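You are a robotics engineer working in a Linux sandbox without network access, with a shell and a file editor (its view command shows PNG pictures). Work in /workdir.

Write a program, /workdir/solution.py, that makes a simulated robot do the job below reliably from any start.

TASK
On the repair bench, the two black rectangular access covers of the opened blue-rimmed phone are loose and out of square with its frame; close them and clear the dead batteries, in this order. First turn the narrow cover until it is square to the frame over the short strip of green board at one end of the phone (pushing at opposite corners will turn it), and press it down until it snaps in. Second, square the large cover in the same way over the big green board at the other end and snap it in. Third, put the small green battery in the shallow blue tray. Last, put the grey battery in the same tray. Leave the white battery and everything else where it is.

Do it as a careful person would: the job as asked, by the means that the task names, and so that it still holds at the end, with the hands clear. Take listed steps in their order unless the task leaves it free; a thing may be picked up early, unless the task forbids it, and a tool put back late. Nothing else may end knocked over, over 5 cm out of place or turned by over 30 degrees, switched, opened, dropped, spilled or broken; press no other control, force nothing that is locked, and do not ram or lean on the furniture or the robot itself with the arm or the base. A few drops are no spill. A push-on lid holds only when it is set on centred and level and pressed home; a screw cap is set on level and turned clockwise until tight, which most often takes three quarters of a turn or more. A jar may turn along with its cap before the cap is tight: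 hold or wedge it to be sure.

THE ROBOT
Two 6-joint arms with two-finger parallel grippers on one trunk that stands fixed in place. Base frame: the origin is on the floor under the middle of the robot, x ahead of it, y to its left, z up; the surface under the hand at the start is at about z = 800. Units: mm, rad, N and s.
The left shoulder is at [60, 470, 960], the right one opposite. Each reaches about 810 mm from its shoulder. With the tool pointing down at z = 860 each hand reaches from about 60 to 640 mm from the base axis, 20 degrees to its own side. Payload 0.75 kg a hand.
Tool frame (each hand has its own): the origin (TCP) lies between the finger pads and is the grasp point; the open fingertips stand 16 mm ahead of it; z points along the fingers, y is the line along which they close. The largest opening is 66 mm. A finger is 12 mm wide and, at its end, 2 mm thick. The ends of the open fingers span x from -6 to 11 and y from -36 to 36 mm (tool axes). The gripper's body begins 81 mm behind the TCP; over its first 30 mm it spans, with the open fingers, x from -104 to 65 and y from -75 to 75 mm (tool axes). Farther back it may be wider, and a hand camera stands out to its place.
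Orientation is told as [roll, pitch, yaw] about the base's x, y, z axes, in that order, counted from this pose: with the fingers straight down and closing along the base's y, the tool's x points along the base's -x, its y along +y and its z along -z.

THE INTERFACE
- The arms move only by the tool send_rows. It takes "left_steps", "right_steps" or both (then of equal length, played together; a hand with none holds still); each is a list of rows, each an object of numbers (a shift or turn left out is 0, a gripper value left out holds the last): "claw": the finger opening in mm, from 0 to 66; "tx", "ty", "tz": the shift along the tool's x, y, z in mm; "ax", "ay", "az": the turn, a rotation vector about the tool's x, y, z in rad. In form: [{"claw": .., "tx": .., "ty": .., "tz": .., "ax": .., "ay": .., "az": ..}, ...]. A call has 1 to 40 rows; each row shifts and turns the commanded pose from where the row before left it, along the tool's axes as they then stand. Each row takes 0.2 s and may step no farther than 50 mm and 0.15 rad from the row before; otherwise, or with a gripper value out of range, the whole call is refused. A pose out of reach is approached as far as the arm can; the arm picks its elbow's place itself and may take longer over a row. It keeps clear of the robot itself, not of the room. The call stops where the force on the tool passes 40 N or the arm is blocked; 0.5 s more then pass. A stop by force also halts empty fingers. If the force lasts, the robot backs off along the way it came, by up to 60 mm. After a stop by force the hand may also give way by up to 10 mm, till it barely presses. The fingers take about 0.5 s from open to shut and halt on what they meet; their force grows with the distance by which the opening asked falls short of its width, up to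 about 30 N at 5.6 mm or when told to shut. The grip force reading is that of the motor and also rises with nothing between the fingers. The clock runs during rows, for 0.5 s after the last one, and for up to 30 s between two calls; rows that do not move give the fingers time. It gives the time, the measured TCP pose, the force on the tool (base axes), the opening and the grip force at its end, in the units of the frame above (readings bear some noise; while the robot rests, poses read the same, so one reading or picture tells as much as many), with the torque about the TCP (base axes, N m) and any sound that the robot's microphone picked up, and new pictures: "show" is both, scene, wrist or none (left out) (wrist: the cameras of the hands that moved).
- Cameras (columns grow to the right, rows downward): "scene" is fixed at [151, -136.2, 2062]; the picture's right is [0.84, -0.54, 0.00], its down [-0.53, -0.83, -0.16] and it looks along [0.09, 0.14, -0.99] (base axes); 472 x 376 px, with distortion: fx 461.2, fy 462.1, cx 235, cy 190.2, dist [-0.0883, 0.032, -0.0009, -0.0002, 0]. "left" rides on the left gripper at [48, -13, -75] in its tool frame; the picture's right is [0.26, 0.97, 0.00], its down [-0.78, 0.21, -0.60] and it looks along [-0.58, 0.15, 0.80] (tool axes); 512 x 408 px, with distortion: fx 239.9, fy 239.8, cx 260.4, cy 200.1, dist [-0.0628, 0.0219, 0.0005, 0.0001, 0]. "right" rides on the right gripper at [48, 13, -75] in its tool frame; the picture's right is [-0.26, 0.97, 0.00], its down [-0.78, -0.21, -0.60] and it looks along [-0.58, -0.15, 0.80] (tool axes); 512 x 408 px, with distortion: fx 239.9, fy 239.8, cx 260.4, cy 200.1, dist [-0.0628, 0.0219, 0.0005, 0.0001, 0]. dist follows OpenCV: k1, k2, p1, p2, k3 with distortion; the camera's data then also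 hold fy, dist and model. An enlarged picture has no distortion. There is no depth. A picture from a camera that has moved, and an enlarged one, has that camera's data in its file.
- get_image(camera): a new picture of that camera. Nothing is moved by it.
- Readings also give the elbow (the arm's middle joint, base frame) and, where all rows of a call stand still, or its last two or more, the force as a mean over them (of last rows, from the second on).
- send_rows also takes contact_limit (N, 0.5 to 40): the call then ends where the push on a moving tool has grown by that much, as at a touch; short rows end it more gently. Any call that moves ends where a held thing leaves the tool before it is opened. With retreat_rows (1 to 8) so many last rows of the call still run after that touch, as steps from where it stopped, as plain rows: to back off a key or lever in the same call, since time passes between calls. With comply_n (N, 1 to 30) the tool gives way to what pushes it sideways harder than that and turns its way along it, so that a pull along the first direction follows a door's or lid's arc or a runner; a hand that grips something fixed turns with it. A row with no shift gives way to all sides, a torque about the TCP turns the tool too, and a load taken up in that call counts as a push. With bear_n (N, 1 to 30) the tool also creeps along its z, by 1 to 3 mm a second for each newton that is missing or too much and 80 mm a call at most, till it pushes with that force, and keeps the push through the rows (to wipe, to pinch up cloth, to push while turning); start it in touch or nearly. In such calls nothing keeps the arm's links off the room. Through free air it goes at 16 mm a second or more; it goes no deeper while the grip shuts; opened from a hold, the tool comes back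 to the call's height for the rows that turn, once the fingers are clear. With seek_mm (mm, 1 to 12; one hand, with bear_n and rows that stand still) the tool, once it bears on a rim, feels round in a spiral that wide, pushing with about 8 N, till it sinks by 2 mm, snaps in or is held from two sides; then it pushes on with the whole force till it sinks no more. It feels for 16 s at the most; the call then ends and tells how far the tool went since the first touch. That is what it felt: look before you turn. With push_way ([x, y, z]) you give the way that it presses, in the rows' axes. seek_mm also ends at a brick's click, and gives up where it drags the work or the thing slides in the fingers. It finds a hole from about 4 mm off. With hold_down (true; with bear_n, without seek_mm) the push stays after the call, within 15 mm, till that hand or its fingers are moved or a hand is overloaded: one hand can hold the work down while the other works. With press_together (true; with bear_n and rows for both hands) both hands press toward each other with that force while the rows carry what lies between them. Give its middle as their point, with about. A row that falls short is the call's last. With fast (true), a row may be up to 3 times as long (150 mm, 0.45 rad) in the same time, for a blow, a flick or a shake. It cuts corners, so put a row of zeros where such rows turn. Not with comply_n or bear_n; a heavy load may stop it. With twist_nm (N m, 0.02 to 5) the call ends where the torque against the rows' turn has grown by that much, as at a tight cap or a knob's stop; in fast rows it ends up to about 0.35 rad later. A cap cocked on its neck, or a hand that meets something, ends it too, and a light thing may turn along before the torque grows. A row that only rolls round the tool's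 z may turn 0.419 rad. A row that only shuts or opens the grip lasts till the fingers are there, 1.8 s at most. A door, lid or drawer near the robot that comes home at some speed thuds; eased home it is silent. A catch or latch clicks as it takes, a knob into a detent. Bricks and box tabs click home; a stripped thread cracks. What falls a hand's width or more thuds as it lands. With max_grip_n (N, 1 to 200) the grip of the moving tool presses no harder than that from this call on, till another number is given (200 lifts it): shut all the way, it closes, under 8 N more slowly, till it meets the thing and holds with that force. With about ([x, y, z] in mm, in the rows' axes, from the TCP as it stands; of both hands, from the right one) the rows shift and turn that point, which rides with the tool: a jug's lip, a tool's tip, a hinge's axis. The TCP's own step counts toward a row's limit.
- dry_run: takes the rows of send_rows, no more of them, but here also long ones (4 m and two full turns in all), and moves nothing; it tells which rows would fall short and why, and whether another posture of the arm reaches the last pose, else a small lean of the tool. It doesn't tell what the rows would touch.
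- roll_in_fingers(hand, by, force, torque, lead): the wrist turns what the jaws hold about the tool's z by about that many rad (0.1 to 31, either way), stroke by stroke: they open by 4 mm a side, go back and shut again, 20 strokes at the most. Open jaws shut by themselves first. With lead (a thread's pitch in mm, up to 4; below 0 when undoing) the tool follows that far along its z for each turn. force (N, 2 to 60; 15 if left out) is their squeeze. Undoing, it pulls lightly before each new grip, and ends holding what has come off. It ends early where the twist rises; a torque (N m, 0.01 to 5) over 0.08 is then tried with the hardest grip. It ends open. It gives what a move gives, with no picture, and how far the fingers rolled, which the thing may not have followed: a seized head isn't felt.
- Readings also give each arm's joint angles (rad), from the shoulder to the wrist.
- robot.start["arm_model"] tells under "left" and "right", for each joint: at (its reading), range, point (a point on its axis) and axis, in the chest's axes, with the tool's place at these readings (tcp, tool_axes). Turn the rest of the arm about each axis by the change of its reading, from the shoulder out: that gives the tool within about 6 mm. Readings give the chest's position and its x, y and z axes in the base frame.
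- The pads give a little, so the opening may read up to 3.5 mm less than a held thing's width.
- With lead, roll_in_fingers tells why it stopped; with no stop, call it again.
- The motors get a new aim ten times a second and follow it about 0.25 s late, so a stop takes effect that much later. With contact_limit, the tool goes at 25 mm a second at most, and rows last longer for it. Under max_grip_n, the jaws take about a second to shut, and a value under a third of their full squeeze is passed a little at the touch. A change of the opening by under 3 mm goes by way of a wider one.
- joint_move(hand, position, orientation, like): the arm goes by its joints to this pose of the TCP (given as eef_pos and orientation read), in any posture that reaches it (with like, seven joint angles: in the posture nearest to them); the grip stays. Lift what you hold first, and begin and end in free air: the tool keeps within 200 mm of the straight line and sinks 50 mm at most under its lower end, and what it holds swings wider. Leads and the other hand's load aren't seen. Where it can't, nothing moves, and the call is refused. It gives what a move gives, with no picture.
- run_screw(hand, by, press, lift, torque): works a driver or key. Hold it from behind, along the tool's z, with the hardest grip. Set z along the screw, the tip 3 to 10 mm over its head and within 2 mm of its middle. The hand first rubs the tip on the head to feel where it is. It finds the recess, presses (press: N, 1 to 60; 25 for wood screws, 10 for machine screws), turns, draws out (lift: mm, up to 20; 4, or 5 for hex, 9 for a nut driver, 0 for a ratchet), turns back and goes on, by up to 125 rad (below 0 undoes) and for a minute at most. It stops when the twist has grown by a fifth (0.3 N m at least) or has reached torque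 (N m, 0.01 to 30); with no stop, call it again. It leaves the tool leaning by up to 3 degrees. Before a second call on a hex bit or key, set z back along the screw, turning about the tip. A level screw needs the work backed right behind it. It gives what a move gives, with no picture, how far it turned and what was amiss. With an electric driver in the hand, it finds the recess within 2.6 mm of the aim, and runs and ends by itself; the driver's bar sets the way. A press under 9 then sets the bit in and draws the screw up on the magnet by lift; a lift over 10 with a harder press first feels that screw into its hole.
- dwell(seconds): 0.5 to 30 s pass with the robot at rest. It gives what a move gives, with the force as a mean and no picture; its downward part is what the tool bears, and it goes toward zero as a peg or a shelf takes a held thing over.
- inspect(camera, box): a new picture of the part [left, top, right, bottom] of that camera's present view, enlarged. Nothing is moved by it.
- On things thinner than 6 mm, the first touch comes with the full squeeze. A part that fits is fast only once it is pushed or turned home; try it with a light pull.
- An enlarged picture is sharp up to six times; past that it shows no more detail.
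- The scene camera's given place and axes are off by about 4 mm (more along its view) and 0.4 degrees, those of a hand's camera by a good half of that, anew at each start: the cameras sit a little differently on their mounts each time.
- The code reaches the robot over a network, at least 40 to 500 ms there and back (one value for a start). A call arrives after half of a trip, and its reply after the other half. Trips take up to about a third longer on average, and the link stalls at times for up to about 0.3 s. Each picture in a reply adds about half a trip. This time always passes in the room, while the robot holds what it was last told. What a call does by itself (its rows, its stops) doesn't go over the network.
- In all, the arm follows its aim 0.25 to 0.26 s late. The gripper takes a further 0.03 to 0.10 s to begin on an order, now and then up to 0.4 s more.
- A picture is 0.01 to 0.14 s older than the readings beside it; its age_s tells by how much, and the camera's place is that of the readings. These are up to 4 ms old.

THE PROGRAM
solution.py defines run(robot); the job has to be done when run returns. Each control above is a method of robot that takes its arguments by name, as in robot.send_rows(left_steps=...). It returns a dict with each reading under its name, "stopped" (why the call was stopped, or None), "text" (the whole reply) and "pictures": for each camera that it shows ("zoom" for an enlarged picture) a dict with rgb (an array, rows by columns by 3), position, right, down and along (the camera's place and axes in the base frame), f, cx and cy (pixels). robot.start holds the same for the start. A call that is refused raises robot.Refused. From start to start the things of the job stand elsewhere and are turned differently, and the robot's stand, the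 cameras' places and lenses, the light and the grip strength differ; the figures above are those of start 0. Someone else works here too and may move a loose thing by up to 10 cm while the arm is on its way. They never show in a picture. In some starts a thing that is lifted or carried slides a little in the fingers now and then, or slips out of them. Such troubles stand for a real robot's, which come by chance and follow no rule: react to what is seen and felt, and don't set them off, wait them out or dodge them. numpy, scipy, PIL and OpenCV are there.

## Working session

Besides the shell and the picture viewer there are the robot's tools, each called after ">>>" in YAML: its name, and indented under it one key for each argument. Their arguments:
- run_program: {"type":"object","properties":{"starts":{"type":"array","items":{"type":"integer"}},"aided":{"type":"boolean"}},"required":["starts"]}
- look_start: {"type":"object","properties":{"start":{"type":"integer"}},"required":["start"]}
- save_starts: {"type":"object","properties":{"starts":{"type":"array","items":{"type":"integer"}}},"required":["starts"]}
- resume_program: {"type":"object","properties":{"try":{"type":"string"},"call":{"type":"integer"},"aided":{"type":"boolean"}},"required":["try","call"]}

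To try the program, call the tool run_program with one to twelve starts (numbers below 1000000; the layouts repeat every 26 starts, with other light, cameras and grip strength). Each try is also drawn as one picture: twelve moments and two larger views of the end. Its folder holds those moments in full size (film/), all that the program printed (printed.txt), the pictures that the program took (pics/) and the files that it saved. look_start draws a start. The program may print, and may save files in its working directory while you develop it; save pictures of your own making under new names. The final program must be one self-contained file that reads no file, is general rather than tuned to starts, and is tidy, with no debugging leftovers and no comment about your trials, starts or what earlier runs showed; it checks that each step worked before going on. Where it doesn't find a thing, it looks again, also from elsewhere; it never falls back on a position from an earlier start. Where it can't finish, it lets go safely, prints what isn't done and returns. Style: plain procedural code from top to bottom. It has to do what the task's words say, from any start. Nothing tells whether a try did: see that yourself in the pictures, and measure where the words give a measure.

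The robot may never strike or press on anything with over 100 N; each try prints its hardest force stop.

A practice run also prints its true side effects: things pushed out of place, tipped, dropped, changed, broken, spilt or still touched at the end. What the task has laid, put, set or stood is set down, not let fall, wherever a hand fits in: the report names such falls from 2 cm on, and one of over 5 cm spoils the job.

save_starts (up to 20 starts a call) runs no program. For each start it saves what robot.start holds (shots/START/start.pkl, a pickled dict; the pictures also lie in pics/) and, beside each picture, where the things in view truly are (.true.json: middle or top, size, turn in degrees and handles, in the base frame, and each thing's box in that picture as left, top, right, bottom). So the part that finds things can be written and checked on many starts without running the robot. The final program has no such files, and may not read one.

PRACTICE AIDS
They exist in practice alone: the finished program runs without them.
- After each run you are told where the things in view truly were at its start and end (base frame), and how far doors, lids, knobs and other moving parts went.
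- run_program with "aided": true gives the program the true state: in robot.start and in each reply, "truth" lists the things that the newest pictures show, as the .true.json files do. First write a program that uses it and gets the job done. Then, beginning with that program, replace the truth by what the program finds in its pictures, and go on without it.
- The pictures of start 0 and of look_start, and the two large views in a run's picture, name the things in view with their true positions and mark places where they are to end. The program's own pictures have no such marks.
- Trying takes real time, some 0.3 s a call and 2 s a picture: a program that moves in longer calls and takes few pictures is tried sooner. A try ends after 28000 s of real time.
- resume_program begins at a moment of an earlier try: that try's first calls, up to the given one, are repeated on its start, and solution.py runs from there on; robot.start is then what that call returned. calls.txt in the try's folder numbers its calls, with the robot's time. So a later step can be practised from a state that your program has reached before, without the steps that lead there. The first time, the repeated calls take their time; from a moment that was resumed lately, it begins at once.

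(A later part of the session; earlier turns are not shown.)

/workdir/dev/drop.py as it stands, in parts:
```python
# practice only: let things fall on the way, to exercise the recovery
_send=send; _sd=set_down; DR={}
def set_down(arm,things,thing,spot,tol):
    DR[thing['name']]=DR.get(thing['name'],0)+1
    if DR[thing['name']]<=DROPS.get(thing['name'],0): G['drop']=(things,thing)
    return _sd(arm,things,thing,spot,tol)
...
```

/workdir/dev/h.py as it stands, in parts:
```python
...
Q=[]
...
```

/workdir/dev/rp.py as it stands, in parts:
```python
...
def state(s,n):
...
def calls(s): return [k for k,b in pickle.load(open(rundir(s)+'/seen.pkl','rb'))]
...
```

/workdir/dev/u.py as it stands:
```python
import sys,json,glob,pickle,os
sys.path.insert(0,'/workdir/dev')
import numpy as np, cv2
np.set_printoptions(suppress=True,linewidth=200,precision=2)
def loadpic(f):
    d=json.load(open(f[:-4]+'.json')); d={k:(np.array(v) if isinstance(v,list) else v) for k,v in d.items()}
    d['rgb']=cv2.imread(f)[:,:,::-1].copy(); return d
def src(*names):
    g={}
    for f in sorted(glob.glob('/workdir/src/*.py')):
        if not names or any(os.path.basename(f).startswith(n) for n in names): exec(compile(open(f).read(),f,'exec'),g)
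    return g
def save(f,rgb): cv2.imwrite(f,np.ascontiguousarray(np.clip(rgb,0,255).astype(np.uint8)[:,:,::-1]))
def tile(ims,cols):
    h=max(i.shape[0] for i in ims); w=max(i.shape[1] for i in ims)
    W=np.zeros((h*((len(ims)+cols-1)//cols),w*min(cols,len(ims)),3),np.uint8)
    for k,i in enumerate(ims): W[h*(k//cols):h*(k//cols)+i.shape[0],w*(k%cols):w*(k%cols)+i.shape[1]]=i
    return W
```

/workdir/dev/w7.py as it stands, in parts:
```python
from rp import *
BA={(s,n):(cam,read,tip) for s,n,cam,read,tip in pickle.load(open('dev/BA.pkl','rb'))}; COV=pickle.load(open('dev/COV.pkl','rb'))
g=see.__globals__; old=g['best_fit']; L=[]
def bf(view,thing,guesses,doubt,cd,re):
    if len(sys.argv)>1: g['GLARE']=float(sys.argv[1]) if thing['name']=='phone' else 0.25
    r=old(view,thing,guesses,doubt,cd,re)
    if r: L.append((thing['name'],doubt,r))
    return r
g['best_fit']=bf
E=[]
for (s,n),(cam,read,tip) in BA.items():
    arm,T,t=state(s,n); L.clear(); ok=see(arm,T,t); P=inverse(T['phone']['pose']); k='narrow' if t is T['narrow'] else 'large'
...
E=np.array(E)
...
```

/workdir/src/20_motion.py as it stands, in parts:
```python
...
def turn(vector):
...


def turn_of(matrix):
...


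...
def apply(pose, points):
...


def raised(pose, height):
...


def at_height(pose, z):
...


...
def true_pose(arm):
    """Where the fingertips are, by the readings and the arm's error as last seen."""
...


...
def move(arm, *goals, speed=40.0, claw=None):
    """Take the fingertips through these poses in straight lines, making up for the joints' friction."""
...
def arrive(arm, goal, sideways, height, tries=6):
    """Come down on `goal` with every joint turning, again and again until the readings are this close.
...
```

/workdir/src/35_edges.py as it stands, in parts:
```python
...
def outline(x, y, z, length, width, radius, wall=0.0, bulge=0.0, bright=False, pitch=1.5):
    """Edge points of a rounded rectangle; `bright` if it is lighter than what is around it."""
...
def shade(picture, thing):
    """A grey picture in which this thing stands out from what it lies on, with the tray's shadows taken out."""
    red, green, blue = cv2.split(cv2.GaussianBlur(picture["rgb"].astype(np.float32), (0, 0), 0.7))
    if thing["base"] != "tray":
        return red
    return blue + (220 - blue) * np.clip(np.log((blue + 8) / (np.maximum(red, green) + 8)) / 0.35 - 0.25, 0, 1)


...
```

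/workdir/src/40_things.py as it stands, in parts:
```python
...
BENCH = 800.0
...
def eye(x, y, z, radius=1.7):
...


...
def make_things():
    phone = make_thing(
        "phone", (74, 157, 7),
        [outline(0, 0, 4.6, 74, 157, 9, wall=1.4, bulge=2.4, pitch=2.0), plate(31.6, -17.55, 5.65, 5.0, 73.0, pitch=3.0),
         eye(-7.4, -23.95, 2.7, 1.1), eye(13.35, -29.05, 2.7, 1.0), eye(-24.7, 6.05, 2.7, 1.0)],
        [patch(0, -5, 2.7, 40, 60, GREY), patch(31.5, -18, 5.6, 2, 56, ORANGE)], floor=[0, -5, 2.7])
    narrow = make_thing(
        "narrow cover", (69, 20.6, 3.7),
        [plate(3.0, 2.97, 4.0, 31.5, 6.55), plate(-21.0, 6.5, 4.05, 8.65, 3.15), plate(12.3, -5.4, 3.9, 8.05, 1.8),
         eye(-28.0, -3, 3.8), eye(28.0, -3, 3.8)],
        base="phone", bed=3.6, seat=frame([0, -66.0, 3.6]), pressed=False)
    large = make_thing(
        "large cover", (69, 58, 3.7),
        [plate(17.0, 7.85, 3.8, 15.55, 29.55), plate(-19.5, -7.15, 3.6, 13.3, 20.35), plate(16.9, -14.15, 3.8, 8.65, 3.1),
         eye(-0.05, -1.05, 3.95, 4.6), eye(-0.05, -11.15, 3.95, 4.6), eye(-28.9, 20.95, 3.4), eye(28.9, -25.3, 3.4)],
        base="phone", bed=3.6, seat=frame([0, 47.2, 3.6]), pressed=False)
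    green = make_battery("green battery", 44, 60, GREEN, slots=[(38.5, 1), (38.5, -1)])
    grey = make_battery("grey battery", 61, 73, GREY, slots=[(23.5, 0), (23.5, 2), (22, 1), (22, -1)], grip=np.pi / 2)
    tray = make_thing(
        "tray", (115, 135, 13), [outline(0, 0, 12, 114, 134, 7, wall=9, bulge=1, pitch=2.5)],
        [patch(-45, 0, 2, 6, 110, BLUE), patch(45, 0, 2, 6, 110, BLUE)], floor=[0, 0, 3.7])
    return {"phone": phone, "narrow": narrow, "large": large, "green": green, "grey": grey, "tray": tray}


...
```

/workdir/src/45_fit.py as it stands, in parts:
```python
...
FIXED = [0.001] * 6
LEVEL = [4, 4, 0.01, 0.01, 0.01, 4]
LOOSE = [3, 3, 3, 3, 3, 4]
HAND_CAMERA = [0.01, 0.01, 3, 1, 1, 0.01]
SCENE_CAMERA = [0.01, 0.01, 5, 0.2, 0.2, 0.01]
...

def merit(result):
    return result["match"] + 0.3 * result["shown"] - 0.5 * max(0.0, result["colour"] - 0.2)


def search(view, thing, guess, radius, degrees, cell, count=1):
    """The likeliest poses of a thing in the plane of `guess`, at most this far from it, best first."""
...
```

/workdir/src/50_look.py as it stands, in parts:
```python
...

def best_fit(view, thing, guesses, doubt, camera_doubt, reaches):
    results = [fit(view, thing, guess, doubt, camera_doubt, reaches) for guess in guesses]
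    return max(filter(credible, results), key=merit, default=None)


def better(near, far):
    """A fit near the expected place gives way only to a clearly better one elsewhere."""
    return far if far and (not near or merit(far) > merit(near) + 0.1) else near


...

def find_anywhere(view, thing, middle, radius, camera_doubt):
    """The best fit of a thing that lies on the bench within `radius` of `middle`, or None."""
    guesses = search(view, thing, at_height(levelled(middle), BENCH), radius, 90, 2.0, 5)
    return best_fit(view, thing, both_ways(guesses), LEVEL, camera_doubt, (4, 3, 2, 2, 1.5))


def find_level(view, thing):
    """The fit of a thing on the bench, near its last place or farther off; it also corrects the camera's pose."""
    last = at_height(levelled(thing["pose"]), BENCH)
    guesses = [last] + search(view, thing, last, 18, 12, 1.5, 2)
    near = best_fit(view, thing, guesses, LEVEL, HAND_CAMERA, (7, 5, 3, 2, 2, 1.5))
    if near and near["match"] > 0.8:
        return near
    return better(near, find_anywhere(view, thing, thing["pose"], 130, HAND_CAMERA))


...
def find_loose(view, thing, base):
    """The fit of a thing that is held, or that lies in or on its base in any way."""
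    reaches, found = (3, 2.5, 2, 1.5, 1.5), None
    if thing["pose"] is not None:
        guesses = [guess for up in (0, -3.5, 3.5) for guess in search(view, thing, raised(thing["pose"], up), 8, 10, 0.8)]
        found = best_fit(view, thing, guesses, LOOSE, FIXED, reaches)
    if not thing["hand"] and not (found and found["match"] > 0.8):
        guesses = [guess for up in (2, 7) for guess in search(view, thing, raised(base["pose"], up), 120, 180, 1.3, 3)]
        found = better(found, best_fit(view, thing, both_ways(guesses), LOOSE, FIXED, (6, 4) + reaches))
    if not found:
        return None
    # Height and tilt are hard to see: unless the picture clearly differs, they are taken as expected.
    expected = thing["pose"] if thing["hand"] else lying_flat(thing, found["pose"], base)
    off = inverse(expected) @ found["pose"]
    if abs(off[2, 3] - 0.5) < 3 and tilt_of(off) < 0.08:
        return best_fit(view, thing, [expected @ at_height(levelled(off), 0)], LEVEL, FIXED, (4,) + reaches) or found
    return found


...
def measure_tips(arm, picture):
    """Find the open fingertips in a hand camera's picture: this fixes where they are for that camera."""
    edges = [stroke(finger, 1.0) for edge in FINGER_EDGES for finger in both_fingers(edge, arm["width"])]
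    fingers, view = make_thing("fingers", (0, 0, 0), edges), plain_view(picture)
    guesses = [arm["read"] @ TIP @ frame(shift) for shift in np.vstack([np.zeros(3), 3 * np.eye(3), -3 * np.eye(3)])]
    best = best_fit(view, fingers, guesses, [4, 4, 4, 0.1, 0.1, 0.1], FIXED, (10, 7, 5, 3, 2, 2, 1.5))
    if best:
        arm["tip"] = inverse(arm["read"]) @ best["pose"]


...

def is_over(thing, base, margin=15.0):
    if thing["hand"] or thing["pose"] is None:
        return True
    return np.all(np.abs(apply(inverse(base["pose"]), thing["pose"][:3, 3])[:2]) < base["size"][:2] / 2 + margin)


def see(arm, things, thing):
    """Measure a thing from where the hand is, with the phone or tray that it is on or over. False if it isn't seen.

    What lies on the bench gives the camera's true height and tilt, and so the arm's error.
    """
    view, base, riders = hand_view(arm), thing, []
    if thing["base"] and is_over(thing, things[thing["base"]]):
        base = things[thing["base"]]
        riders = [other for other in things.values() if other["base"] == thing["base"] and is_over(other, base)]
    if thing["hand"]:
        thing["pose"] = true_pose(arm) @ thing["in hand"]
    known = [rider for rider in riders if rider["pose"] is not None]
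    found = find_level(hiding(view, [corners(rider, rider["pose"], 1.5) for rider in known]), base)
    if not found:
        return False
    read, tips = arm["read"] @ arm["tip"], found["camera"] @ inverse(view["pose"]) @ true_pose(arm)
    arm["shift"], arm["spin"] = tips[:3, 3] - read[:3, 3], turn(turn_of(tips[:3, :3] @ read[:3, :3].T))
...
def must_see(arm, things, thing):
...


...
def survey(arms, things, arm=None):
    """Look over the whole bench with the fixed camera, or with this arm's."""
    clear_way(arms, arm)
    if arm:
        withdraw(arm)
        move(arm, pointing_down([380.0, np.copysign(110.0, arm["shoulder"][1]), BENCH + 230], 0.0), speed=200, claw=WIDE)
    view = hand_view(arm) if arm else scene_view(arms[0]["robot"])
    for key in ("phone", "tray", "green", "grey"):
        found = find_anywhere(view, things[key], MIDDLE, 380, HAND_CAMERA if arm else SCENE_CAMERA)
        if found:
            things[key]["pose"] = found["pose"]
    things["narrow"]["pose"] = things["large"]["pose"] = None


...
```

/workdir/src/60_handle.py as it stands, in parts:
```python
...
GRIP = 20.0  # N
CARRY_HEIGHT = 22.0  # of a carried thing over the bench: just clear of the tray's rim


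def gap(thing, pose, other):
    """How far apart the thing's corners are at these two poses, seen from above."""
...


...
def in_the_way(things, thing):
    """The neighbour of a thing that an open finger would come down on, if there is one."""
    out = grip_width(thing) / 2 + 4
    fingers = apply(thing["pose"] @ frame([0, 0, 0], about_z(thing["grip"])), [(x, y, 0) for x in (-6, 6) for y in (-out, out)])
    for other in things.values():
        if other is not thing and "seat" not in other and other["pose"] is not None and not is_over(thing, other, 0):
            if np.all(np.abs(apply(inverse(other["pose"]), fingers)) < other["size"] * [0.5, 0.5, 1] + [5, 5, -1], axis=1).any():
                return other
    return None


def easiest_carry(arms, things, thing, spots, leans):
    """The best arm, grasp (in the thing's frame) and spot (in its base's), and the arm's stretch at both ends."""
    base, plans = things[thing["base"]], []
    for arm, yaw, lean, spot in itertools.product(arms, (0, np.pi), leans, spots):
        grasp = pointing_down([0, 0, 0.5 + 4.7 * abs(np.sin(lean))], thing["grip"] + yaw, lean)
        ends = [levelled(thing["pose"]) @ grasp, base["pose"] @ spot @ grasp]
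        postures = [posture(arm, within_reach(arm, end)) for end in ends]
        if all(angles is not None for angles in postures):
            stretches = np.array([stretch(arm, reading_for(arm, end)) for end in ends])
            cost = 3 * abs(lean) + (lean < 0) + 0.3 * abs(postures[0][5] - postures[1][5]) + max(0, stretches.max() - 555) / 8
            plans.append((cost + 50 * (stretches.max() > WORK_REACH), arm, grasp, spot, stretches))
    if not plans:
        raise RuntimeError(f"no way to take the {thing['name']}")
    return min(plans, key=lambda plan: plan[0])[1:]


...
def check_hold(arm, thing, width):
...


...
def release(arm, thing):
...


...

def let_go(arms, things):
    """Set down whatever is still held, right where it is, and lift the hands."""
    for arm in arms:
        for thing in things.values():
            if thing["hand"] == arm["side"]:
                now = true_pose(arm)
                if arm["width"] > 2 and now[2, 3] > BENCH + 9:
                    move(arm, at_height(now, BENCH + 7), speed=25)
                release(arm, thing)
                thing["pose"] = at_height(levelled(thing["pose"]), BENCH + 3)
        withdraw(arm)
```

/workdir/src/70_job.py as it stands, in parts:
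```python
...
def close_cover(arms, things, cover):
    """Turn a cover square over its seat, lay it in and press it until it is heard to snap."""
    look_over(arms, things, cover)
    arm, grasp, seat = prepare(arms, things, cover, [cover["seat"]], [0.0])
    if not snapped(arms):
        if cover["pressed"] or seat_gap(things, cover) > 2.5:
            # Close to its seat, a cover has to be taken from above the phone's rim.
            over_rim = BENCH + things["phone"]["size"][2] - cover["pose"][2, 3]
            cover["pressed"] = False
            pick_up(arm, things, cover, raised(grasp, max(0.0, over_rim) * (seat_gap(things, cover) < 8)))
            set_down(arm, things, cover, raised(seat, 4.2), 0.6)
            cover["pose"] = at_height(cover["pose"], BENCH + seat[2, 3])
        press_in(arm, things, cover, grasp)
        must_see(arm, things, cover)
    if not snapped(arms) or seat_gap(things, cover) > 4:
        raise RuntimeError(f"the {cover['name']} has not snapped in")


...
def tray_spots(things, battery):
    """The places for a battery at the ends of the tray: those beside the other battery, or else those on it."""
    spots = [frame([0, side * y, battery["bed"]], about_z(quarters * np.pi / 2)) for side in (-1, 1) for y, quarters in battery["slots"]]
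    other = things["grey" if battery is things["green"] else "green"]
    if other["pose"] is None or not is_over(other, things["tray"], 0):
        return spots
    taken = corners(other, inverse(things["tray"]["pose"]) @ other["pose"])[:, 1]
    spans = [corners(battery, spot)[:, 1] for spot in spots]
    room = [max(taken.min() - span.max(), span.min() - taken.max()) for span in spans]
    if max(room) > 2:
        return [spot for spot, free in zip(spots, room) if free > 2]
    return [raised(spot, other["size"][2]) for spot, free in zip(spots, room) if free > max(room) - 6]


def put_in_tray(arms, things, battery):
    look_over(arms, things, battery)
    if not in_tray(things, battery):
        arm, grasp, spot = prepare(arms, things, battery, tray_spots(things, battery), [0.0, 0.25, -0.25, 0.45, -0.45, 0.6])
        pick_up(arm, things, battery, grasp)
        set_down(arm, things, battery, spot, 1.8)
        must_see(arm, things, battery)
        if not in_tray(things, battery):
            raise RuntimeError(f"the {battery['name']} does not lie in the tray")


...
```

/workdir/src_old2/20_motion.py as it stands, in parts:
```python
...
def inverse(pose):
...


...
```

```bash
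cd /workdir && dev/lg 23 | cut -c1-135 | sed 's/ err \[.*//' | tail -n +9
```

```text
 arrive x4 [0 -0.2 2.5] z803.2
!! SETBACK 20 test drop
== green battery 23 t 67.8
 25 l z855.8 tray 1.00/0.59/0.06 green 0.90/1.00/0.08 [429.8 63.7 805.9 5 8.2 -145.7]
 true [428.0, 72.0, 809.0] -149.0 tilt 12 | est [429 64 808] -146 10
plan left [0 14.3 180 ] [38.5 -90 ] [554 556]
 27 l z843.9 (any green 0.74/1.00/0.09) green 0.74/1.00/0.09 [429.2 64.3 800 -0 0 -146 ]
 true [428.0, 72.0, 809.0] -149.0 tilt 12 | est [429 64 802] -146 0
 29 l z815.1 (any green 0.65/1.00/0.10) green 0.66/1.00/0.10 [429.3 64.6 800 -0 0 -146.4]
 true [428.0, 72.0, 809.0] -149.0 tilt 12 | est [429 65 802] -146 0
 arrive x4 [-0.4 0.2 -3.2] z801.7
 STOP 36 stopped in row 6 (left hand): the held thing left the tool; the commanded pose is now the measured one
!! SETBACK 36 the left hand was stopped: stopped in row 6 (left hand): the held thing left the tool; the commanded pose is now the meas
== green battery 40 t 103.1
 42 l z864.0 green 0.98/1.00/0.08 [426.5 65.1 800 0 -0 -147.6]
plan left [0 14.3 180 ] [38.5 -90 ] [551 556]
 44 l z850.0 green 0.99/1.00/0.07 [426.1 66.6 800 0 0 -147.4]
 46 l z818.3 green 1.00/1.00/0.08 [426.7 66.2 800 -0 0 -147.4]
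 arrive x4 [0.6 1.3 0.9] z801.7
 55 l H z821.6 tray 1.00/0.40/0.07 green 0.97/0.86/0.06 rel [-2 38.5 19.3 0.2 0.2 -90.3] base [523.6 36.4 7.4]
 arrive x1 [-1.1 -0.6 0.9] z806.0
 57 l H z806.4 tray 0.92/0.37/0.06 green 0.99/0.85/0.07 rel [-1.5 39.9 4.1 -0.2 -0.1 -90.5] base [524.2 35 7.7]
 arrive x1 [0.2 -1.1 0.5] z806.0
 59 l H z805.4 tray 0.93/0.37/0.05 green 0.98/0.86/0.07 rel [-1.6 39.4 3.1 0.2 -0.5 -90.3] base [526.5 33 8 ]
 arrive x1 [-0.3 0.9 -0.4] z806.0
 61 l H z805.6 tray 1.00/0.23/0.06 green 0.99/0.85/0.07 rel [0.3 56.8 3.3 -0.1 0 -89.9] base [529.2 15.2 8 ]
 63 l H z820.9 tray 0.95/0.43/0.08 green 0.97/0.86/0.06 rel [-0.6 22.1 18.6 0.6 0.5 -90.2] base [525.4 33.1 8 ]
 65 l H z824.2 tray 1.00/0.41/0.07 green 0.98/0.86/0.06 rel [-0.5 37.6 21.9 -0.2 -0.1 -89.8] base [525.4 34.1 8 ]
 arrive x1 [0.6 -0.8 0.6] z806.0
 67 l H z806.5 tray 0.90/0.37/0.07 green 0.98/0.85/0.07 rel [0.3 40 4.2 -0.3 -0.4 -90.1] base [526.2 31.9 8.2]
 71 l z854.0 tray 0.93/0.49/0.06 green 0.97/1.00/0.05 rel [0.1 41 3.7 0 -0 -90.1] base [525.2 30.6 8.1]
== grey battery 71 t 158.3
 73 l z865.2 grey 1.00/1.00/0.07 [487.5 201.9 800 0 -0 94.4]
plan left [0 34.4 90 ] [-23.5 0 ] [410 558]
 75 l z852.6 grey 0.94/1.00/0.03 [488.3 201.2 800 0 0 92.9]
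 77 l z820.5 grey 0.91/1.00/0.03 [487.9 202.1 800 0 0 92.8]
 arrive x4 [1.2 -1.1 1.9] z803.2
!! SETBACK 88 test drop
== grey battery 92 t 215.4
 94 l z859.9 tray 0.92/0.55/0.25 grey 0.79/1.00/0.04 rel [-37.9 34.3 9.2 -1.6 -2.6 -48.7] base [518.4 28.9 7.9]
 true [478.0, 66.0, 815.0] -45.0 tilt 0 | est [476 58 811] -41 3
plan left [-0 25.8 90 ] [-23.5 0 ] [583 576]
 96 l z855.0 tray 0.88/0.52/0.05 grey 0.84/1.00/0.10 rel [-39 34.7 13 0 -0 -49 ] base [523.3 31.1 8.5]
 98 l z827.7 tray 0.89/0.29/0.25 grey 0.83/1.00/0.12 rel [-38.8 34.8 13 0 -0 -49 ] base [523 30.4 8.4]
 arrive x1 [0.3 0.2 -0.1] z815.5
 104 l H z819.5 tray 0.94/0.68/0.06 grey 0.72/0.88/0.11 rel [0.7 -21.5 17 1.1 -0.1 -1 ] base [521.9 28.7 8.7]
 true [522.0, 11.0, 819.0] 4.0 tilt 2 | est [526 8 819] 8 1
 arrive x4 [0.1 -0.1 0.9] z806.2
 109 l H z807.1 tray 0.93/0.61/0.08 grey 0.87/0.88/0.11 rel [-2.6 -20.4 4.5 0.1 0.1 -1 ] base [523.2 26.7 9.4]
 arrive x5 [0 -0.2 0.9] z806.2
 115 l H z807.1 tray 0.89/0.54/0.07 grey 0.72/0.88/0.11 rel [-3.9 -16.6 4.6 -0.1 -0.1 -0.5] base [528.1 20.4 9.7]
 117 l H z816.6 tray 0.94/0.67/0.06 grey 0.91/0.88/0.11 rel [0.4 -22.9 14.1 1.1 -0.3 0.6] base [526.9 21.4 9.3]
 arrive x1 [0 0.5 0.8] z806.2
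 119 l H z807.3 tray 0.91/0.61/0.07 grey 0.91/0.88/0.11 rel [-1.3 -21.5 4.7 -0 0 -0.5] base [527.9 20.5 9.7]
 arrive x1 [-0 -0.5 0.8] z806.2
 121 l H z806.9 tray 0.93/0.62/0.07 grey 0.92/0.88/0.11 rel [-0.2 -22.7 4.4 -0.2 0.1 -0.1] base [528.3 19.3 9.6]
 125 l z858.6 tray 0.93/0.83/0.06 grey 0.91/0.91/0.09 rel [-0.2 -21.4 3.7 -0 -0 0.6] base [529.9 18.1 9 ]
END calls 126 t 293.7 cpu 23
```

```bash
cd /workdir && sed -i 's|save(.dev/m.png.,tile(ims,2))|save("dev/m.png",cv2.resize(tile(ims,2),None,fx=0.8,fy=0.8,interpolation=cv2.INTER_AREA))|' dev/rp.py && python3 dev/rp.py 8:86 8:109 8:122 23:61 | tail -1
```

```text
23:61 True
```

View /workdir/dev/m.png

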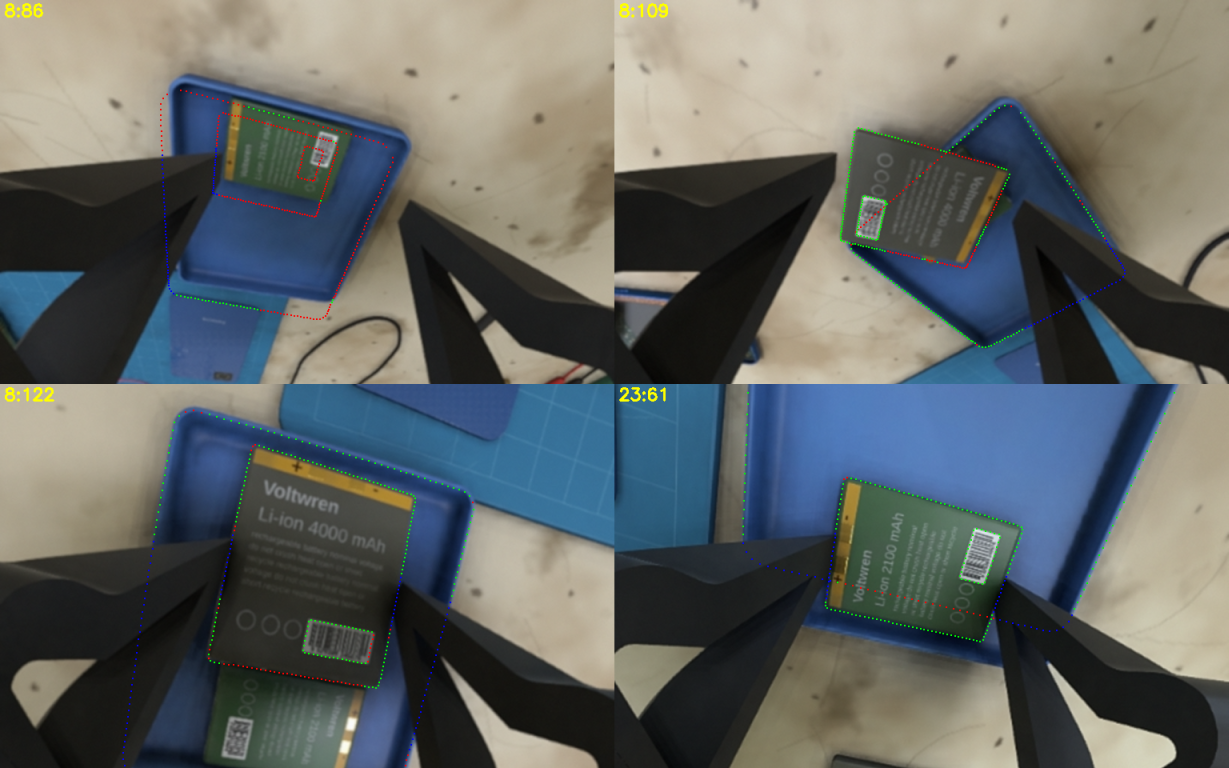

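```bash
cd /workdir && python3 - <<'E'
def sub(f,a,b):
    s=open(f).read(); assert s.count(a)==1,(f,a,s.count(a)); open(f,'w').write(s.replace(a,b))
sub('src/35_edges.py','''    if thing["base"] != "tray":
        return red
    return blue + (220 - blue) * np.clip(np.log((blue + 8) / (np.maximum(red, green) + 8)) / 0.35 - 0.25, 0, 1)
''','''    bluish = np.clip(np.log((blue + 8) / (np.maximum(red, green) + 8)) / 0.35 - 0.2, 0, 1)
    if thing["name"] == "tray":
        return green + (40 - green) * bluish
    return blue + (220 - blue) * bluish if thing["base"] == "tray" else red
''')
sub('src/45_fit.py','''def merit(result):
    return result["match"] + 0.3 * result["shown"] - 0.5 * max(0.0, result["colour"] - 0.2)''','''def merit(result):
    return result["match"] + 0.5 * result["shown"] - 0.5 * max(0.0, result["colour"] - 0.25)''')
sub('src/50_look.py','''    guesses = [last] + search(view, thing, last, 18, 12, 1.5, 2)
    near = best_fit(view, thing, guesses, LEVEL, HAND_CAMERA, (7, 5, 3, 2, 2, 1.5))
    if near and near["match"] > 0.8:
        return near
    return better(near, find_anywhere(view, thing, thing["pose"], 130, HAND_CAMERA))
''','''    found = best_fit(view, thing, [last], LEVEL, HAND_CAMERA, WIDE_SWEEP)
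    if not sure(found, 0.93):
        found = better(found, best_fit(view, thing, search(view, thing, last, 22, 12, 1.5, 3), LEVEL, HAND_CAMERA, SWEEP), 0.03)
    if not sure(found, 0.8):
        found = better(found, find_anywhere(view, thing, last, 130, HAND_CAMERA, WIDE_SWEEP))
    return found
''')
sub('src/50_look.py','''def better(near, far):
    """A fit near the expected place gives way only to a clearly better one elsewhere."""
    return far if far and (not near or merit(far) > merit(near) + 0.1) else near
''','''def sure(result, match):
    return result is not None and result["match"] > match


def better(near, far, margin=0.1):
    """A fit near the expected place gives way only to a clearly better one elsewhere."""
    return far if far and (not near or merit(far) > merit(near) + margin) else near
''')
sub('src/50_look.py','def find_anywhere(view, thing, middle, radius, camera_doubt):','def find_anywhere(view, thing, middle, radius, camera_doubt, reaches):')
sub('src/50_look.py','camera_doubt, (4, 3, 2, 2, 1.5))','camera_doubt, reaches)')
sub('src/50_look.py','MIDDLE, 380, HAND_CAMERA if arm else SCENE_CAMERA)','MIDDLE, 380, HAND_CAMERA if arm else SCENE_CAMERA, SWEEP if arm else NARROW_SWEEP)')
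sub('src/50_look.py','''    reaches, found = (3, 2.5, 2, 1.5, 1.5), None
''','''    found = None
''')
sub('src/50_look.py','guesses, LOOSE, FIXED, reaches)\n','guesses, LOOSE, FIXED, NARROW_SWEEP)\n')
sub('src/50_look.py','not (found and found["match"] > 0.8)','not sure(found, 0.8)')
sub('src/50_look.py','(6, 4) + reaches','SWEEP')
sub('src/50_look.py','(4,) + reaches','NARROW_SWEEP')
sub('src/50_look.py','(10, 7, 5, 3, 2, 2, 1.5))','WIDE_SWEEP)')
sub('src/45_fit.py','GLARE = ','''# Sweeps: how far off an edge is looked for, round by round (pixels).
NARROW_SWEEP = (3.5, 3, 2.5, 2, 1.5, 1.5)
SWEEP = (7, 5, 4, 3, 2, 2, 1.5)
WIDE_SWEEP = (12, 9) + SWEEP
GLARE = ''')
sub('src/50_look.py','''def is_over(thing, base, margin=15.0):
    if thing["hand"] or thing["pose"] is None:
        return True
    return np.all(np.abs(apply(inverse(base["pose"]), thing["pose"][:3, 3])[:2]) < base["size"][:2] / 2 + margin)
''','''def is_over(thing, base, margin=0.0):
    return np.all(np.abs(apply(inverse(base["pose"]), thing["pose"][:3, 3])[:2]) < base["size"][:2] / 2 + margin)


def rides_on(thing, base):
    """Whether a thing has to be looked for together with its base: unless it lies flat on the bench, it has."""
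    if thing["hand"] or thing["pose"] is None:
        return True
    return is_over(thing, base, 45.0 if thing["pose"][2, 3] > BENCH + 1 else 0.0)
''')
sub('src/50_look.py','if thing["base"] and is_over(thing, things[thing["base"]]):','if thing["base"] and rides_on(thing, things[thing["base"]]):')
sub('src/50_look.py','and is_over(other, base)]','and rides_on(other, base)]')
sub('src/60_handle.py','not is_over(thing, other, 0)','not is_over(thing, other)')
sub('src/70_job.py','things["tray"], 0)','things["tray"])')
sub('src/60_handle.py','0.5 + 4.7 * abs(np.sin(lean))','0.5 + 7.5 * abs(np.sin(lean))')
s=open('src/60_handle.py').read()
a=s.index('def set_down('); b=s.index('def let_go(')
s=s[:a]+'''def line_up(arm, things, thing, spot, tolerance):
    """Carry the held thing to just over a spot on its base, until it is seen to be there."""
    base, width = things[thing["base"]], arm["width"] + 1
    for attempt in range(10):
        target = base["pose"] @ raised(spot, HOVER)
        tips = target @ inverse(thing["in hand"])
        tips[2, 3] = max(tips[2, 3], target[2, 3])
        near = attempt > 0 and gap(thing, thing["pose"], target) < 8
        if near:
            arrive(arm, tips, 0.75 * tolerance, 1.6 * tolerance, tries=8)
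        else:
            over = raised(tips, BENCH + CARRY_HEIGHT - target[2, 3])
            move(arm, at_height(true_pose(arm), over[2, 3]), over, speed=80)
        check_hold(arm, thing, width)
        must_see(arm, things, thing)
        if near and gap(thing, thing["pose"], base["pose"] @ spot) < tolerance * (1 + attempt / 20):
            return


'''+s[b:]
s=s.replace("just clear of the tray's rim\n","just clear of the tray's rim\nHOVER = 4.2  # of a thing over its place while it is lined up: this keeps the fingertips off the phone's rim\n")
open('src/60_handle.py','w').write(s)
sub('src/70_job.py','''            set_down(arm, things, cover, raised(seat, 4.2), 0.6)
''','''            line_up(arm, things, cover, seat, 0.6)
            release(arm, cover)
''')
sub('src/70_job.py','''        set_down(arm, things, battery, spot, 1.8)
''','''        line_up(arm, things, battery, spot, 1.5)
        move(arm, raised(true_pose(arm), 1 - HOVER), speed=15)
        release(arm, battery)
''')
E
sed -i 's/set_down/line_up/g' dev/drop.py; sed -i 's/is_over(/rides_on(/g' dev/h.py dev/rp.py
cat > dev/reg.py <<'E'
# replay all looks of some runs; print the doubtful ones
from rp import *
g=see.__globals__; Q=[]
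for nm in ('find_level','find_loose'):
    def mk(old):
        def new(v,t,*a):
            r=old(v,t,*a); Q.append((t['name'][:5],r)); return r
        return new
    g[nm]=mk(g[nm])
lim=float(sys.argv[1]); M={}; t0=time.time(); N=0
for s in sys.argv[2:]:
    for n in calls(s):
        arm,T,t=state(s,n)
        if np.abs(arm['spin']@arm['spin'].T-np.eye(3)).max()>1e-3: continue
        z0=arm['shift'][2]; Q.clear(); ok=see(arm,T,t); N+=1
        for k,r in Q: M.setdefault(k,[]).append(r['match'] if r else 0)
        if not ok or min(r['match'] if r else 0 for k,r in Q)<lim: print(f'{s}:{n}',ok,' '.join(k+(' %.2f/%.2f'%(r['match'],r['shown']) if r else ' -') for k,r in Q),'dz %.1f'%(arm['shift'][2]-z0))
print({k:(len(v),round(float(np.mean(v)),3)) for k,v in M.items()},'%.2f s'%((time.time()-t0)/N))
E
python3 dev/reg.py 0.8 8 12 23 208 210 & python3 dev/w7.py; wait
```

```text
130 31 narrow [-0.04 -0.25  0.59 -0.08 -0.16 -0.    0.67  0.97 22.18] 0.92 0.52
130 35 large [-0.3   0.53  0.16 -0.33  0.46  0.36  0.7   0.54 23.44] 0.96 0.79
130 37 large [ 0.16  0.53 -0.09  0.49  0.4  -0.78 -0.81  0.28 53.79] 1.00 0.79
140 15 narrow [ 0.07  0.59  0.03  0.07  0.77  0.2   0.07  1.44 17.32] 0.98 0.47
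140 37 large [-0.47 -0.14  0.16 -0.92 -1.2  -0.13  1.75  0.6  55.71] 0.81 0.34
146 15 narrow [-0.24  0.08  0.07  0.03 -0.08  1.24  1.27  1.26 20.42] 0.97 0.65
146 19 large [-0.35  0.46  0.35  0.32  0.67 -3.03  0.65  1.17 24.41] 0.96 0.46
146 31 narrow [ 0.19 -0.5  -0.14  0.05 -0.45  0.99  0.79  0.46 19.19] 0.87 0.58
151 19 large [-0.42  0.59  0.15 -1.    0.41 -0.4  -0.02  2.05 21.67] 0.90 0.23
mean [-0.02  0.03  0.03 -0.08 -0.14 -0.    0.27  0.8  21.58] 
std  [0.2  0.25 0.18 0.34 0.61 0.66 0.45 0.47 2.5 ]
mean [ 0.03  0.03  0.02 -0.19 -0.23 -0.04 -0.05  0.56 63.46] 
std  [0.16 0.19 0.12 0.54 0.56 0.32 0.6  0.3  7.48]
8:122 True tray 0.79/0.57 grey  0.73/0.87 dz -1.0
8:131 True tray 0.71/0.54 grey  0.91/0.88 dz -0.3
8:140 True tray 0.74/0.65 grey  0.89/0.88 dz -0.5
12:47 True tray 0.98/0.60 grey  0.77/0.85 dz -2.1
12:60 True tray 1.00/0.48 grey  0.73/0.86 dz -0.3
12:62 True tray 0.90/0.44 grey  0.72/0.86 dz -1.7
12:64 True tray 0.91/0.43 grey  0.73/0.86 dz -1.4
23:29 True green 0.65/1.00 dz 1.6
23:94 True tray 0.89/0.54 grey  0.77/1.00 dz -3.0
23:98 True tray 1.00/0.31 grey  0.64/1.00 dz -0.9
23:104 True tray 0.98/0.68 grey  0.71/0.88 dz -3.4
23:115 True tray 0.85/0.49 grey  0.70/0.88 dz -1.1
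208:92 True tray 0.95/0.29 green 0.77/0.83 dz -1.3
208:111 True tray 1.00/0.46 grey  0.71/0.90 dz -4.1
208:122 True tray 1.00/0.47 grey  0.79/0.89 dz -1.2
208:132 True tray 1.00/0.52 grey  0.78/1.00 dz -1.4
{'green': (65, 0.947), 'tray': (78, 0.961), 'grey ': (46, 0.869), 'phone': (34, 0.941), 'narro': (17, 0.983), 'large': (19, 0.965)} 0.37 s
```

```bash
cd /workdir && cat > dev/w12.py <<'E'
from rp import *
g=see.__globals__; old=g['best_fit']; L=[]
def bf(view,thing,guesses,doubt,cd,re):
    r=old(view,thing,guesses,doubt,cd,re)
    if r: L.append((thing['name'],doubt is LOOSE,r))
    return r
g['best_fit']=bf
V=['208:96','210:102','210:104','210:106','210:177','8:86','8:88','8:144','23:71','23:125','12:39']
H=['208:90','208:111','8:37','8:122','23:55','23:104','12:47']
print(calls('12'))
for ins,z,wall,bul in ((0,12,9,1),(0.5,12,9,1),(-0.5,12,9,1),(0,12.5,9,.5),(0,12.5,12,.5)):
    o=[];m=[];e=[]
    for a in V+H:
        s,n=a.split(':')
        if int(n) not in calls(s): continue
        arm,T,t=state(s,int(n)); arm['spin']=turn(turn_of(arm['spin'])); L.clear(); z0=arm['shift'][2]
        T['tray']['model']=outline(0,0,z,115-2*ins,135-2*ins,7,wall=wall,bulge=bul,pitch=2.5); see(arm,T,t)
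        lo=[r for nm,l,r in L if l and nm==t['name']]; 
        if a in V: o.append(lo[0]['pose'][2,3]-803.7)
        else: e.append(arm['shift'][2]-z0)
        m.append([r for nm,l,r in L if nm=='tray'][-1]['match'])
    print((ins,z,wall,bul),np.round(o,1),'%.3f'%np.mean(m),np.round(e,1))
E
python3 dev/w12.py | sed 's/  */ /g'
```

```text
[5, 8, 10, 24, 27, 29, 31, 47, 49, 51, 60, 62, 64, 68]
(0, 12, 9, 1) [-0.4 0.7 1.9 1.2 0.6 1.5 3.9 1.7 0.5 1.6] 0.969 [-1.6 -3.3 2.9 -0.1 -2. -2.5 -1.1]
(0.5, 12, 9, 1) [-1.4 -0.4 1. 0.5 -0.6 0.5 2.1 0.4 -0.6 0.4] 0.966 [-2.4 -4.1 2. -1. -2.9 -3.4 -2.1]
(-0.5, 12, 9, 1) [0.5 1.8 2.9 2. 1.7 2.5 4.9 2.8 1.6 2.5] 0.968 [-0.8 -2.4 3.8 0.8 -1. -1.6 -0.1]
(0, 12.5, 9, 0.5) [-0.1 1.1 2.2 1.4 0.9 1.9 4.2 1.8 0.9 1.9] 0.969 [-1.3 -2.9 3.2 0.2 -1.6 -2.2 -0.8]
(0, 12.5, 12, 0.5) [-0.1 1. 2.3 1.5 0.8 1.8 4.1 1.8 0.9 1.9] 0.966 [-1.3 -2.9 3.2 0.2 -1.6 -2.2 -0.8]
```

```bash
cd /workdir && sed -i 's/outline(0, 0, 12, 114, 134, 7, wall=9, bulge=1, pitch=2.5)/outline(0, 0, 12.5, 115, 135, 7, wall=10, bulge=0.5, pitch=2.5)/' src/40_things.py && dev/mk dev/none.py
```

```text
(no output)
```

>>> run_program:
  starts: [219,223,227,228]

```text
start 219: the program ran to its end; ended at 397 s after 172 calls; force stops 0; side effects: none; picture: runs/023_start219/film.png
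truly, at the start (base frame, mm): blue opened phone middle [484.0, -81.0, 804.0], turned -168.0 degrees; old green battery middle [339.0, 51.0, 802.0], turned -100.0 degrees; shallow blue tray middle [525.0, 98.0, 806.0], turned 176.0 degrees; worn grey battery middle [392.0, 188.0, 802.0], turned -27.0 degrees; speaker cover middle [473.0, -33.0, 806.0], turned 157.0 degrees; board cover middle [479.0, -137.0, 809.0], turned -102.0 degrees; long tweezers middle [689.0, -103.0, 807.0], turned -88.0 degrees; new white battery middle [650.0, -220.0, 806.0], turned -90.0 degrees; brass precision screwdriver middle [685.0, -79.0, 809.0], turned -94.0 degrees; full glue tube middle [698.0, -155.0, 812.0], turned -90.0 degrees; work board middle [715.0, -50.0, 802.0], turned -90.0 degrees; blue back cover middle [695.0, 100.0, 805.0], turned -93.0 degrees; board brush middle [670.0, 355.0, 807.0], turned -90.0 degrees
truly, at the end (base frame, mm): blue opened phone middle [465.0, -97.0, 804.0], turned -166.0 degrees; old green battery middle [528.0, 137.0, 806.0], turned -94.0 degrees; shallow blue tray middle [525.0, 98.0, 806.0], turned 176.0 degrees; worn grey battery middle [523.0, 77.0, 806.0], turned -94.0 degrees; red probe lead middle [548.0, 609.0, 802.0]; board cover middle [476.0, -143.0, 805.0], turned -166.0 degrees; silver phone middle [690.0, -405.0, 804.0], turned -87.0 degrees; replacement display middle [690.0, -315.0, 801.0], turned -90.0 degrees; new white battery middle [650.0, -220.0, 806.0], turned -90.0 degrees; blue cleaning cloth middle [694.0, -518.0, 801.0]
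truly, parts that move: tool drawer slides from 0 (shut) to 340 (open) mm: 0 at the start, 0 to 0 on the way, 0 at the end
Setback: cannot get at the narrow cover.
All done.

start 223: the program ran to its end; ended at 348 s after 192 calls; force stops 0; side effects: none; picture: runs/023_start223/film.png
truly, at the start (base frame, mm): blue opened phone middle [503.0, -128.0, 804.0], turned -40.0 degrees; old green battery middle [376.0, -66.0, 802.0], turned -91.0 degrees; shallow blue tray middle [377.0, 73.0, 806.0], turned -21.0 degrees; worn grey battery middle [483.0, 217.0, 802.0], turned -165.0 degrees; speaker cover middle [472.0, -166.0, 806.0], turned -74.0 degrees; board cover middle [550.0, -97.0, 809.0], turned 26.0 degrees; long tweezers middle [689.0, -153.0, 807.0], turned -88.0 degrees; new white battery middle [650.0, -270.0, 806.0], turned -90.0 degrees; brass precision screwdriver middle [685.0, -129.0, 809.0], turned -94.0 degrees; full glue tube middle [698.0, -205.0, 812.0], turned -90.0 degrees
truly, at the end (base frame, mm): blue opened phone middle [481.0, -141.0, 804.0], turned -40.0 degrees; old green battery middle [363.0, 37.0, 806.0], turned -111.0 degrees; shallow blue tray middle [377.0, 73.0, 806.0], turned -21.0 degrees; worn grey battery middle [393.0, 97.0, 811.0], turned 160.0 degrees; red probe lead middle [548.0, 559.0, 802.0]; speaker cover middle [438.0, -192.0, 805.0], turned -40.0 degrees; black probe lead middle [576.0, 560.0, 802.0]; new white battery middle [650.0, -270.0, 806.0], turned -90.0 degrees; silver phone middle [690.0, -455.0, 804.0], turned -87.0 degrees; replacement display middle [690.0, -365.0, 801.0], turned -90.0 degrees; board brush middle [670.0, 305.0, 807.0], turned -90.0 degrees; board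 cover middle [511.0, -105.0, 805.0], turned -40.0 degrees; blue cleaning cloth middle [694.0, -568.0, 801.0]
truly, parts that move: tool drawer slides from 0 (shut) to 340 (open) mm: 0 at the start, 0 to 0 on the way, 0 at the end
Setback: cannot get at the large cover.
Setback: the right hand was stopped: stopped in row 9 (right hand): the held thing left the tool; the commanded pose is now the measured one.
Setback: the left hand was stopped: stopped in row 13 (left hand): the held thing left the tool; the commanded pose is now the measured one.
All done.

start 227: the program ran to its end; ended at 656 s after 312 calls; force stops 0; side effects: none; picture: runs/023_start227/film.png
truly, at the start (base frame, mm): blue opened phone middle [442.0, -73.0, 804.0], turned -18.0 degrees; old green battery middle [291.0, 15.0, 802.0], turned 139.0 degrees; shallow blue tray middle [454.0, 120.0, 806.0], turned -109.0 degrees; worn grey battery middle [340.0, 294.0, 802.0], turned 138.0 degrees; speaker cover middle [427.0, -120.0, 806.0], turned -53.0 degrees; board cover middle [475.0, -27.0, 809.0], turned 47.0 degrees; long tweezers middle [639.0, -103.0, 807.0], turned -88.0 degrees; brass precision screwdriver middle [635.0, -79.0, 809.0], turned -94.0 degrees; new white battery middle [600.0, -220.0, 806.0], turned -90.0 degrees; board brush middle [620.0, 355.0, 807.0], turned -90.0 degrees; full glue tube middle [648.0, -155.0, 812.0], turned -90.0 degrees; work board middle [665.0, -50.0, 802.0], turned -90.0 degrees; blue back cover middle [645.0, 100.0, 805.0], turned -93.0 degrees; red probe lead middle [498.0, 609.0, 802.0]; iron cord middle [707.0, 253.0, 807.0]; black probe lead middle [526.0, 610.0, 802.0]
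truly, at the end (base frame, mm): blue opened phone middle [445.0, -73.0, 804.0], turned -17.0 degrees; old green battery middle [420.0, 124.0, 806.0], turned 159.0 degrees; shallow blue tray middle [456.0, 107.0, 806.0], turned -111.0 degrees; worn grey battery middle [411.0, 224.0, 802.0], turned 133.0 degrees; red probe lead middle [498.0, 609.0, 802.0]; black probe lead middle [526.0, 610.0, 802.0]; silver phone middle [640.0, -405.0, 804.0], turned -87.0 degrees; speaker cover middle [426.0, -136.0, 805.0], turned -17.0 degrees; board brush middle [620.0, 355.0, 807.0], turned -90.0 degrees; blue cleaning cloth middle [644.0, -518.0, 801.0]; replacement display middle [640.0, -315.0, 801.0], turned -90.0 degrees; tool drawer middle [437.0, 511.0, 669.0], slid to 0.0 (shut 0.0, open 340.0); new white battery middle [600.0, -220.0, 806.0], turned -90.0 degrees
truly, parts that move: tool drawer slides from 0 (shut) to 340 (open) mm: 0 at the start, 0 to 0 on the way, 0 at the end; display drawer slides from 0 (shut) to 340 (open) mm: 0 at the start, 0 to 0 on the way, 0 at the end
Setback: cannot get at the large cover.
Setback: the right hand was stopped: stopped in row 6 (right hand): the held thing left the tool; the commanded pose is now the measured one.
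Setback: the right hand was stopped: stopped in row 8 (right hand): the held thing left the tool; the commanded pose is now the measured one.
Setback: the left hand was stopped: stopped in row 6 (left hand): the held thing left the tool; the commanded pose is now the measured one.
Setback: the left hand was stopped: stopped in row 7 (left hand): the held thing left the tool; the commanded pose is now the measured one.
Setback: the grey battery is not in the fingers.
Setback: the grey battery is not in the fingers.
Setback: the grey battery is not in the fingers.
Setback: the grey battery is not in the fingers.
Setback: the grey battery is not in the fingers.
Setback: the grey battery is not in the fingers.
Not done: grey battery

start 228: the program ran to its end; ended at 462 s after 212 calls; force stops 0; side effects: none; picture: runs/023_start228/film.png
truly, at the start (base frame, mm): blue opened phone middle [463.0, -116.0, 804.0], turned -9.0 degrees; old green battery middle [343.0, 47.0, 802.0], turned -85.0 degrees; shallow blue tray middle [475.0, 196.0, 806.0], turned -92.0 degrees; worn grey battery middle [298.0, 133.0, 802.0], turned -161.0 degrees; speaker cover middle [456.0, -165.0, 806.0], turned -44.0 degrees; board cover middle [488.0, -65.0, 809.0], turned 57.0 degrees; board brush middle [620.0, 305.0, 807.0], turned -90.0 degrees; long tweezers middle [639.0, -153.0, 807.0], turned -88.0 degrees; blue back cover middle [645.0, 50.0, 805.0], turned -93.0 degrees; iron cord middle [707.0, 203.0, 807.0]; brass precision screwdriver middle [635.0, -129.0, 809.0], turned -94.0 degrees; new white battery middle [600.0, -270.0, 806.0], turned -90.0 degrees; red probe lead middle [498.0, 559.0, 802.0]
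truly, at the end (base frame, mm): blue opened phone middle [463.0, -111.0, 804.0], turned -7.0 degrees; old green battery middle [511.0, 189.0, 806.0], turned -2.0 degrees; shallow blue tray middle [473.0, 195.0, 806.0], turned -92.0 degrees; worn grey battery middle [451.0, 196.0, 806.0], turned 178.0 degrees; red probe lead middle [498.0, 559.0, 802.0]; black probe lead middle [526.0, 560.0, 802.0]; speaker cover middle [454.0, -176.0, 805.0], turned -7.0 degrees; silver phone middle [640.0, -455.0, 804.0], turned -87.0 degrees; new white battery middle [600.0, -270.0, 806.0], turned -90.0 degrees; replacement display middle [640.0, -365.0, 801.0], turned -90.0 degrees; board brush middle [620.0, 305.0, 807.0], turned -90.0 degrees; blue cleaning cloth middle [644.0, -568.0, 801.0]; full glue tube middle [648.0, -205.0, 812.0], turned -90.0 degrees; multimeter dial middle [702.0, 600.0, 835.0], turned to 0.0 degrees (shut 0.0, open 60.0)
truly, parts that move: multimeter dial turns from 0 (shut) to 60 (open) degrees: 0 at the start, 0 to 0 on the way, 0 at the end; soldering station key slides from 0 (shut) to 2 (open) mm: -0 at the start, -0 to -0 on the way, -0 at the end; tool drawer slides from 0 (shut) to 340 (open) mm: 0 at the start, 0 to 0 on the way, 0 at the end
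Setback: the large cover does not lie in its seat.
Setback: the left hand was stopped: stopped in row 4 (left hand): the held thing left the tool; the commanded pose is now the measured one.
All done.
```

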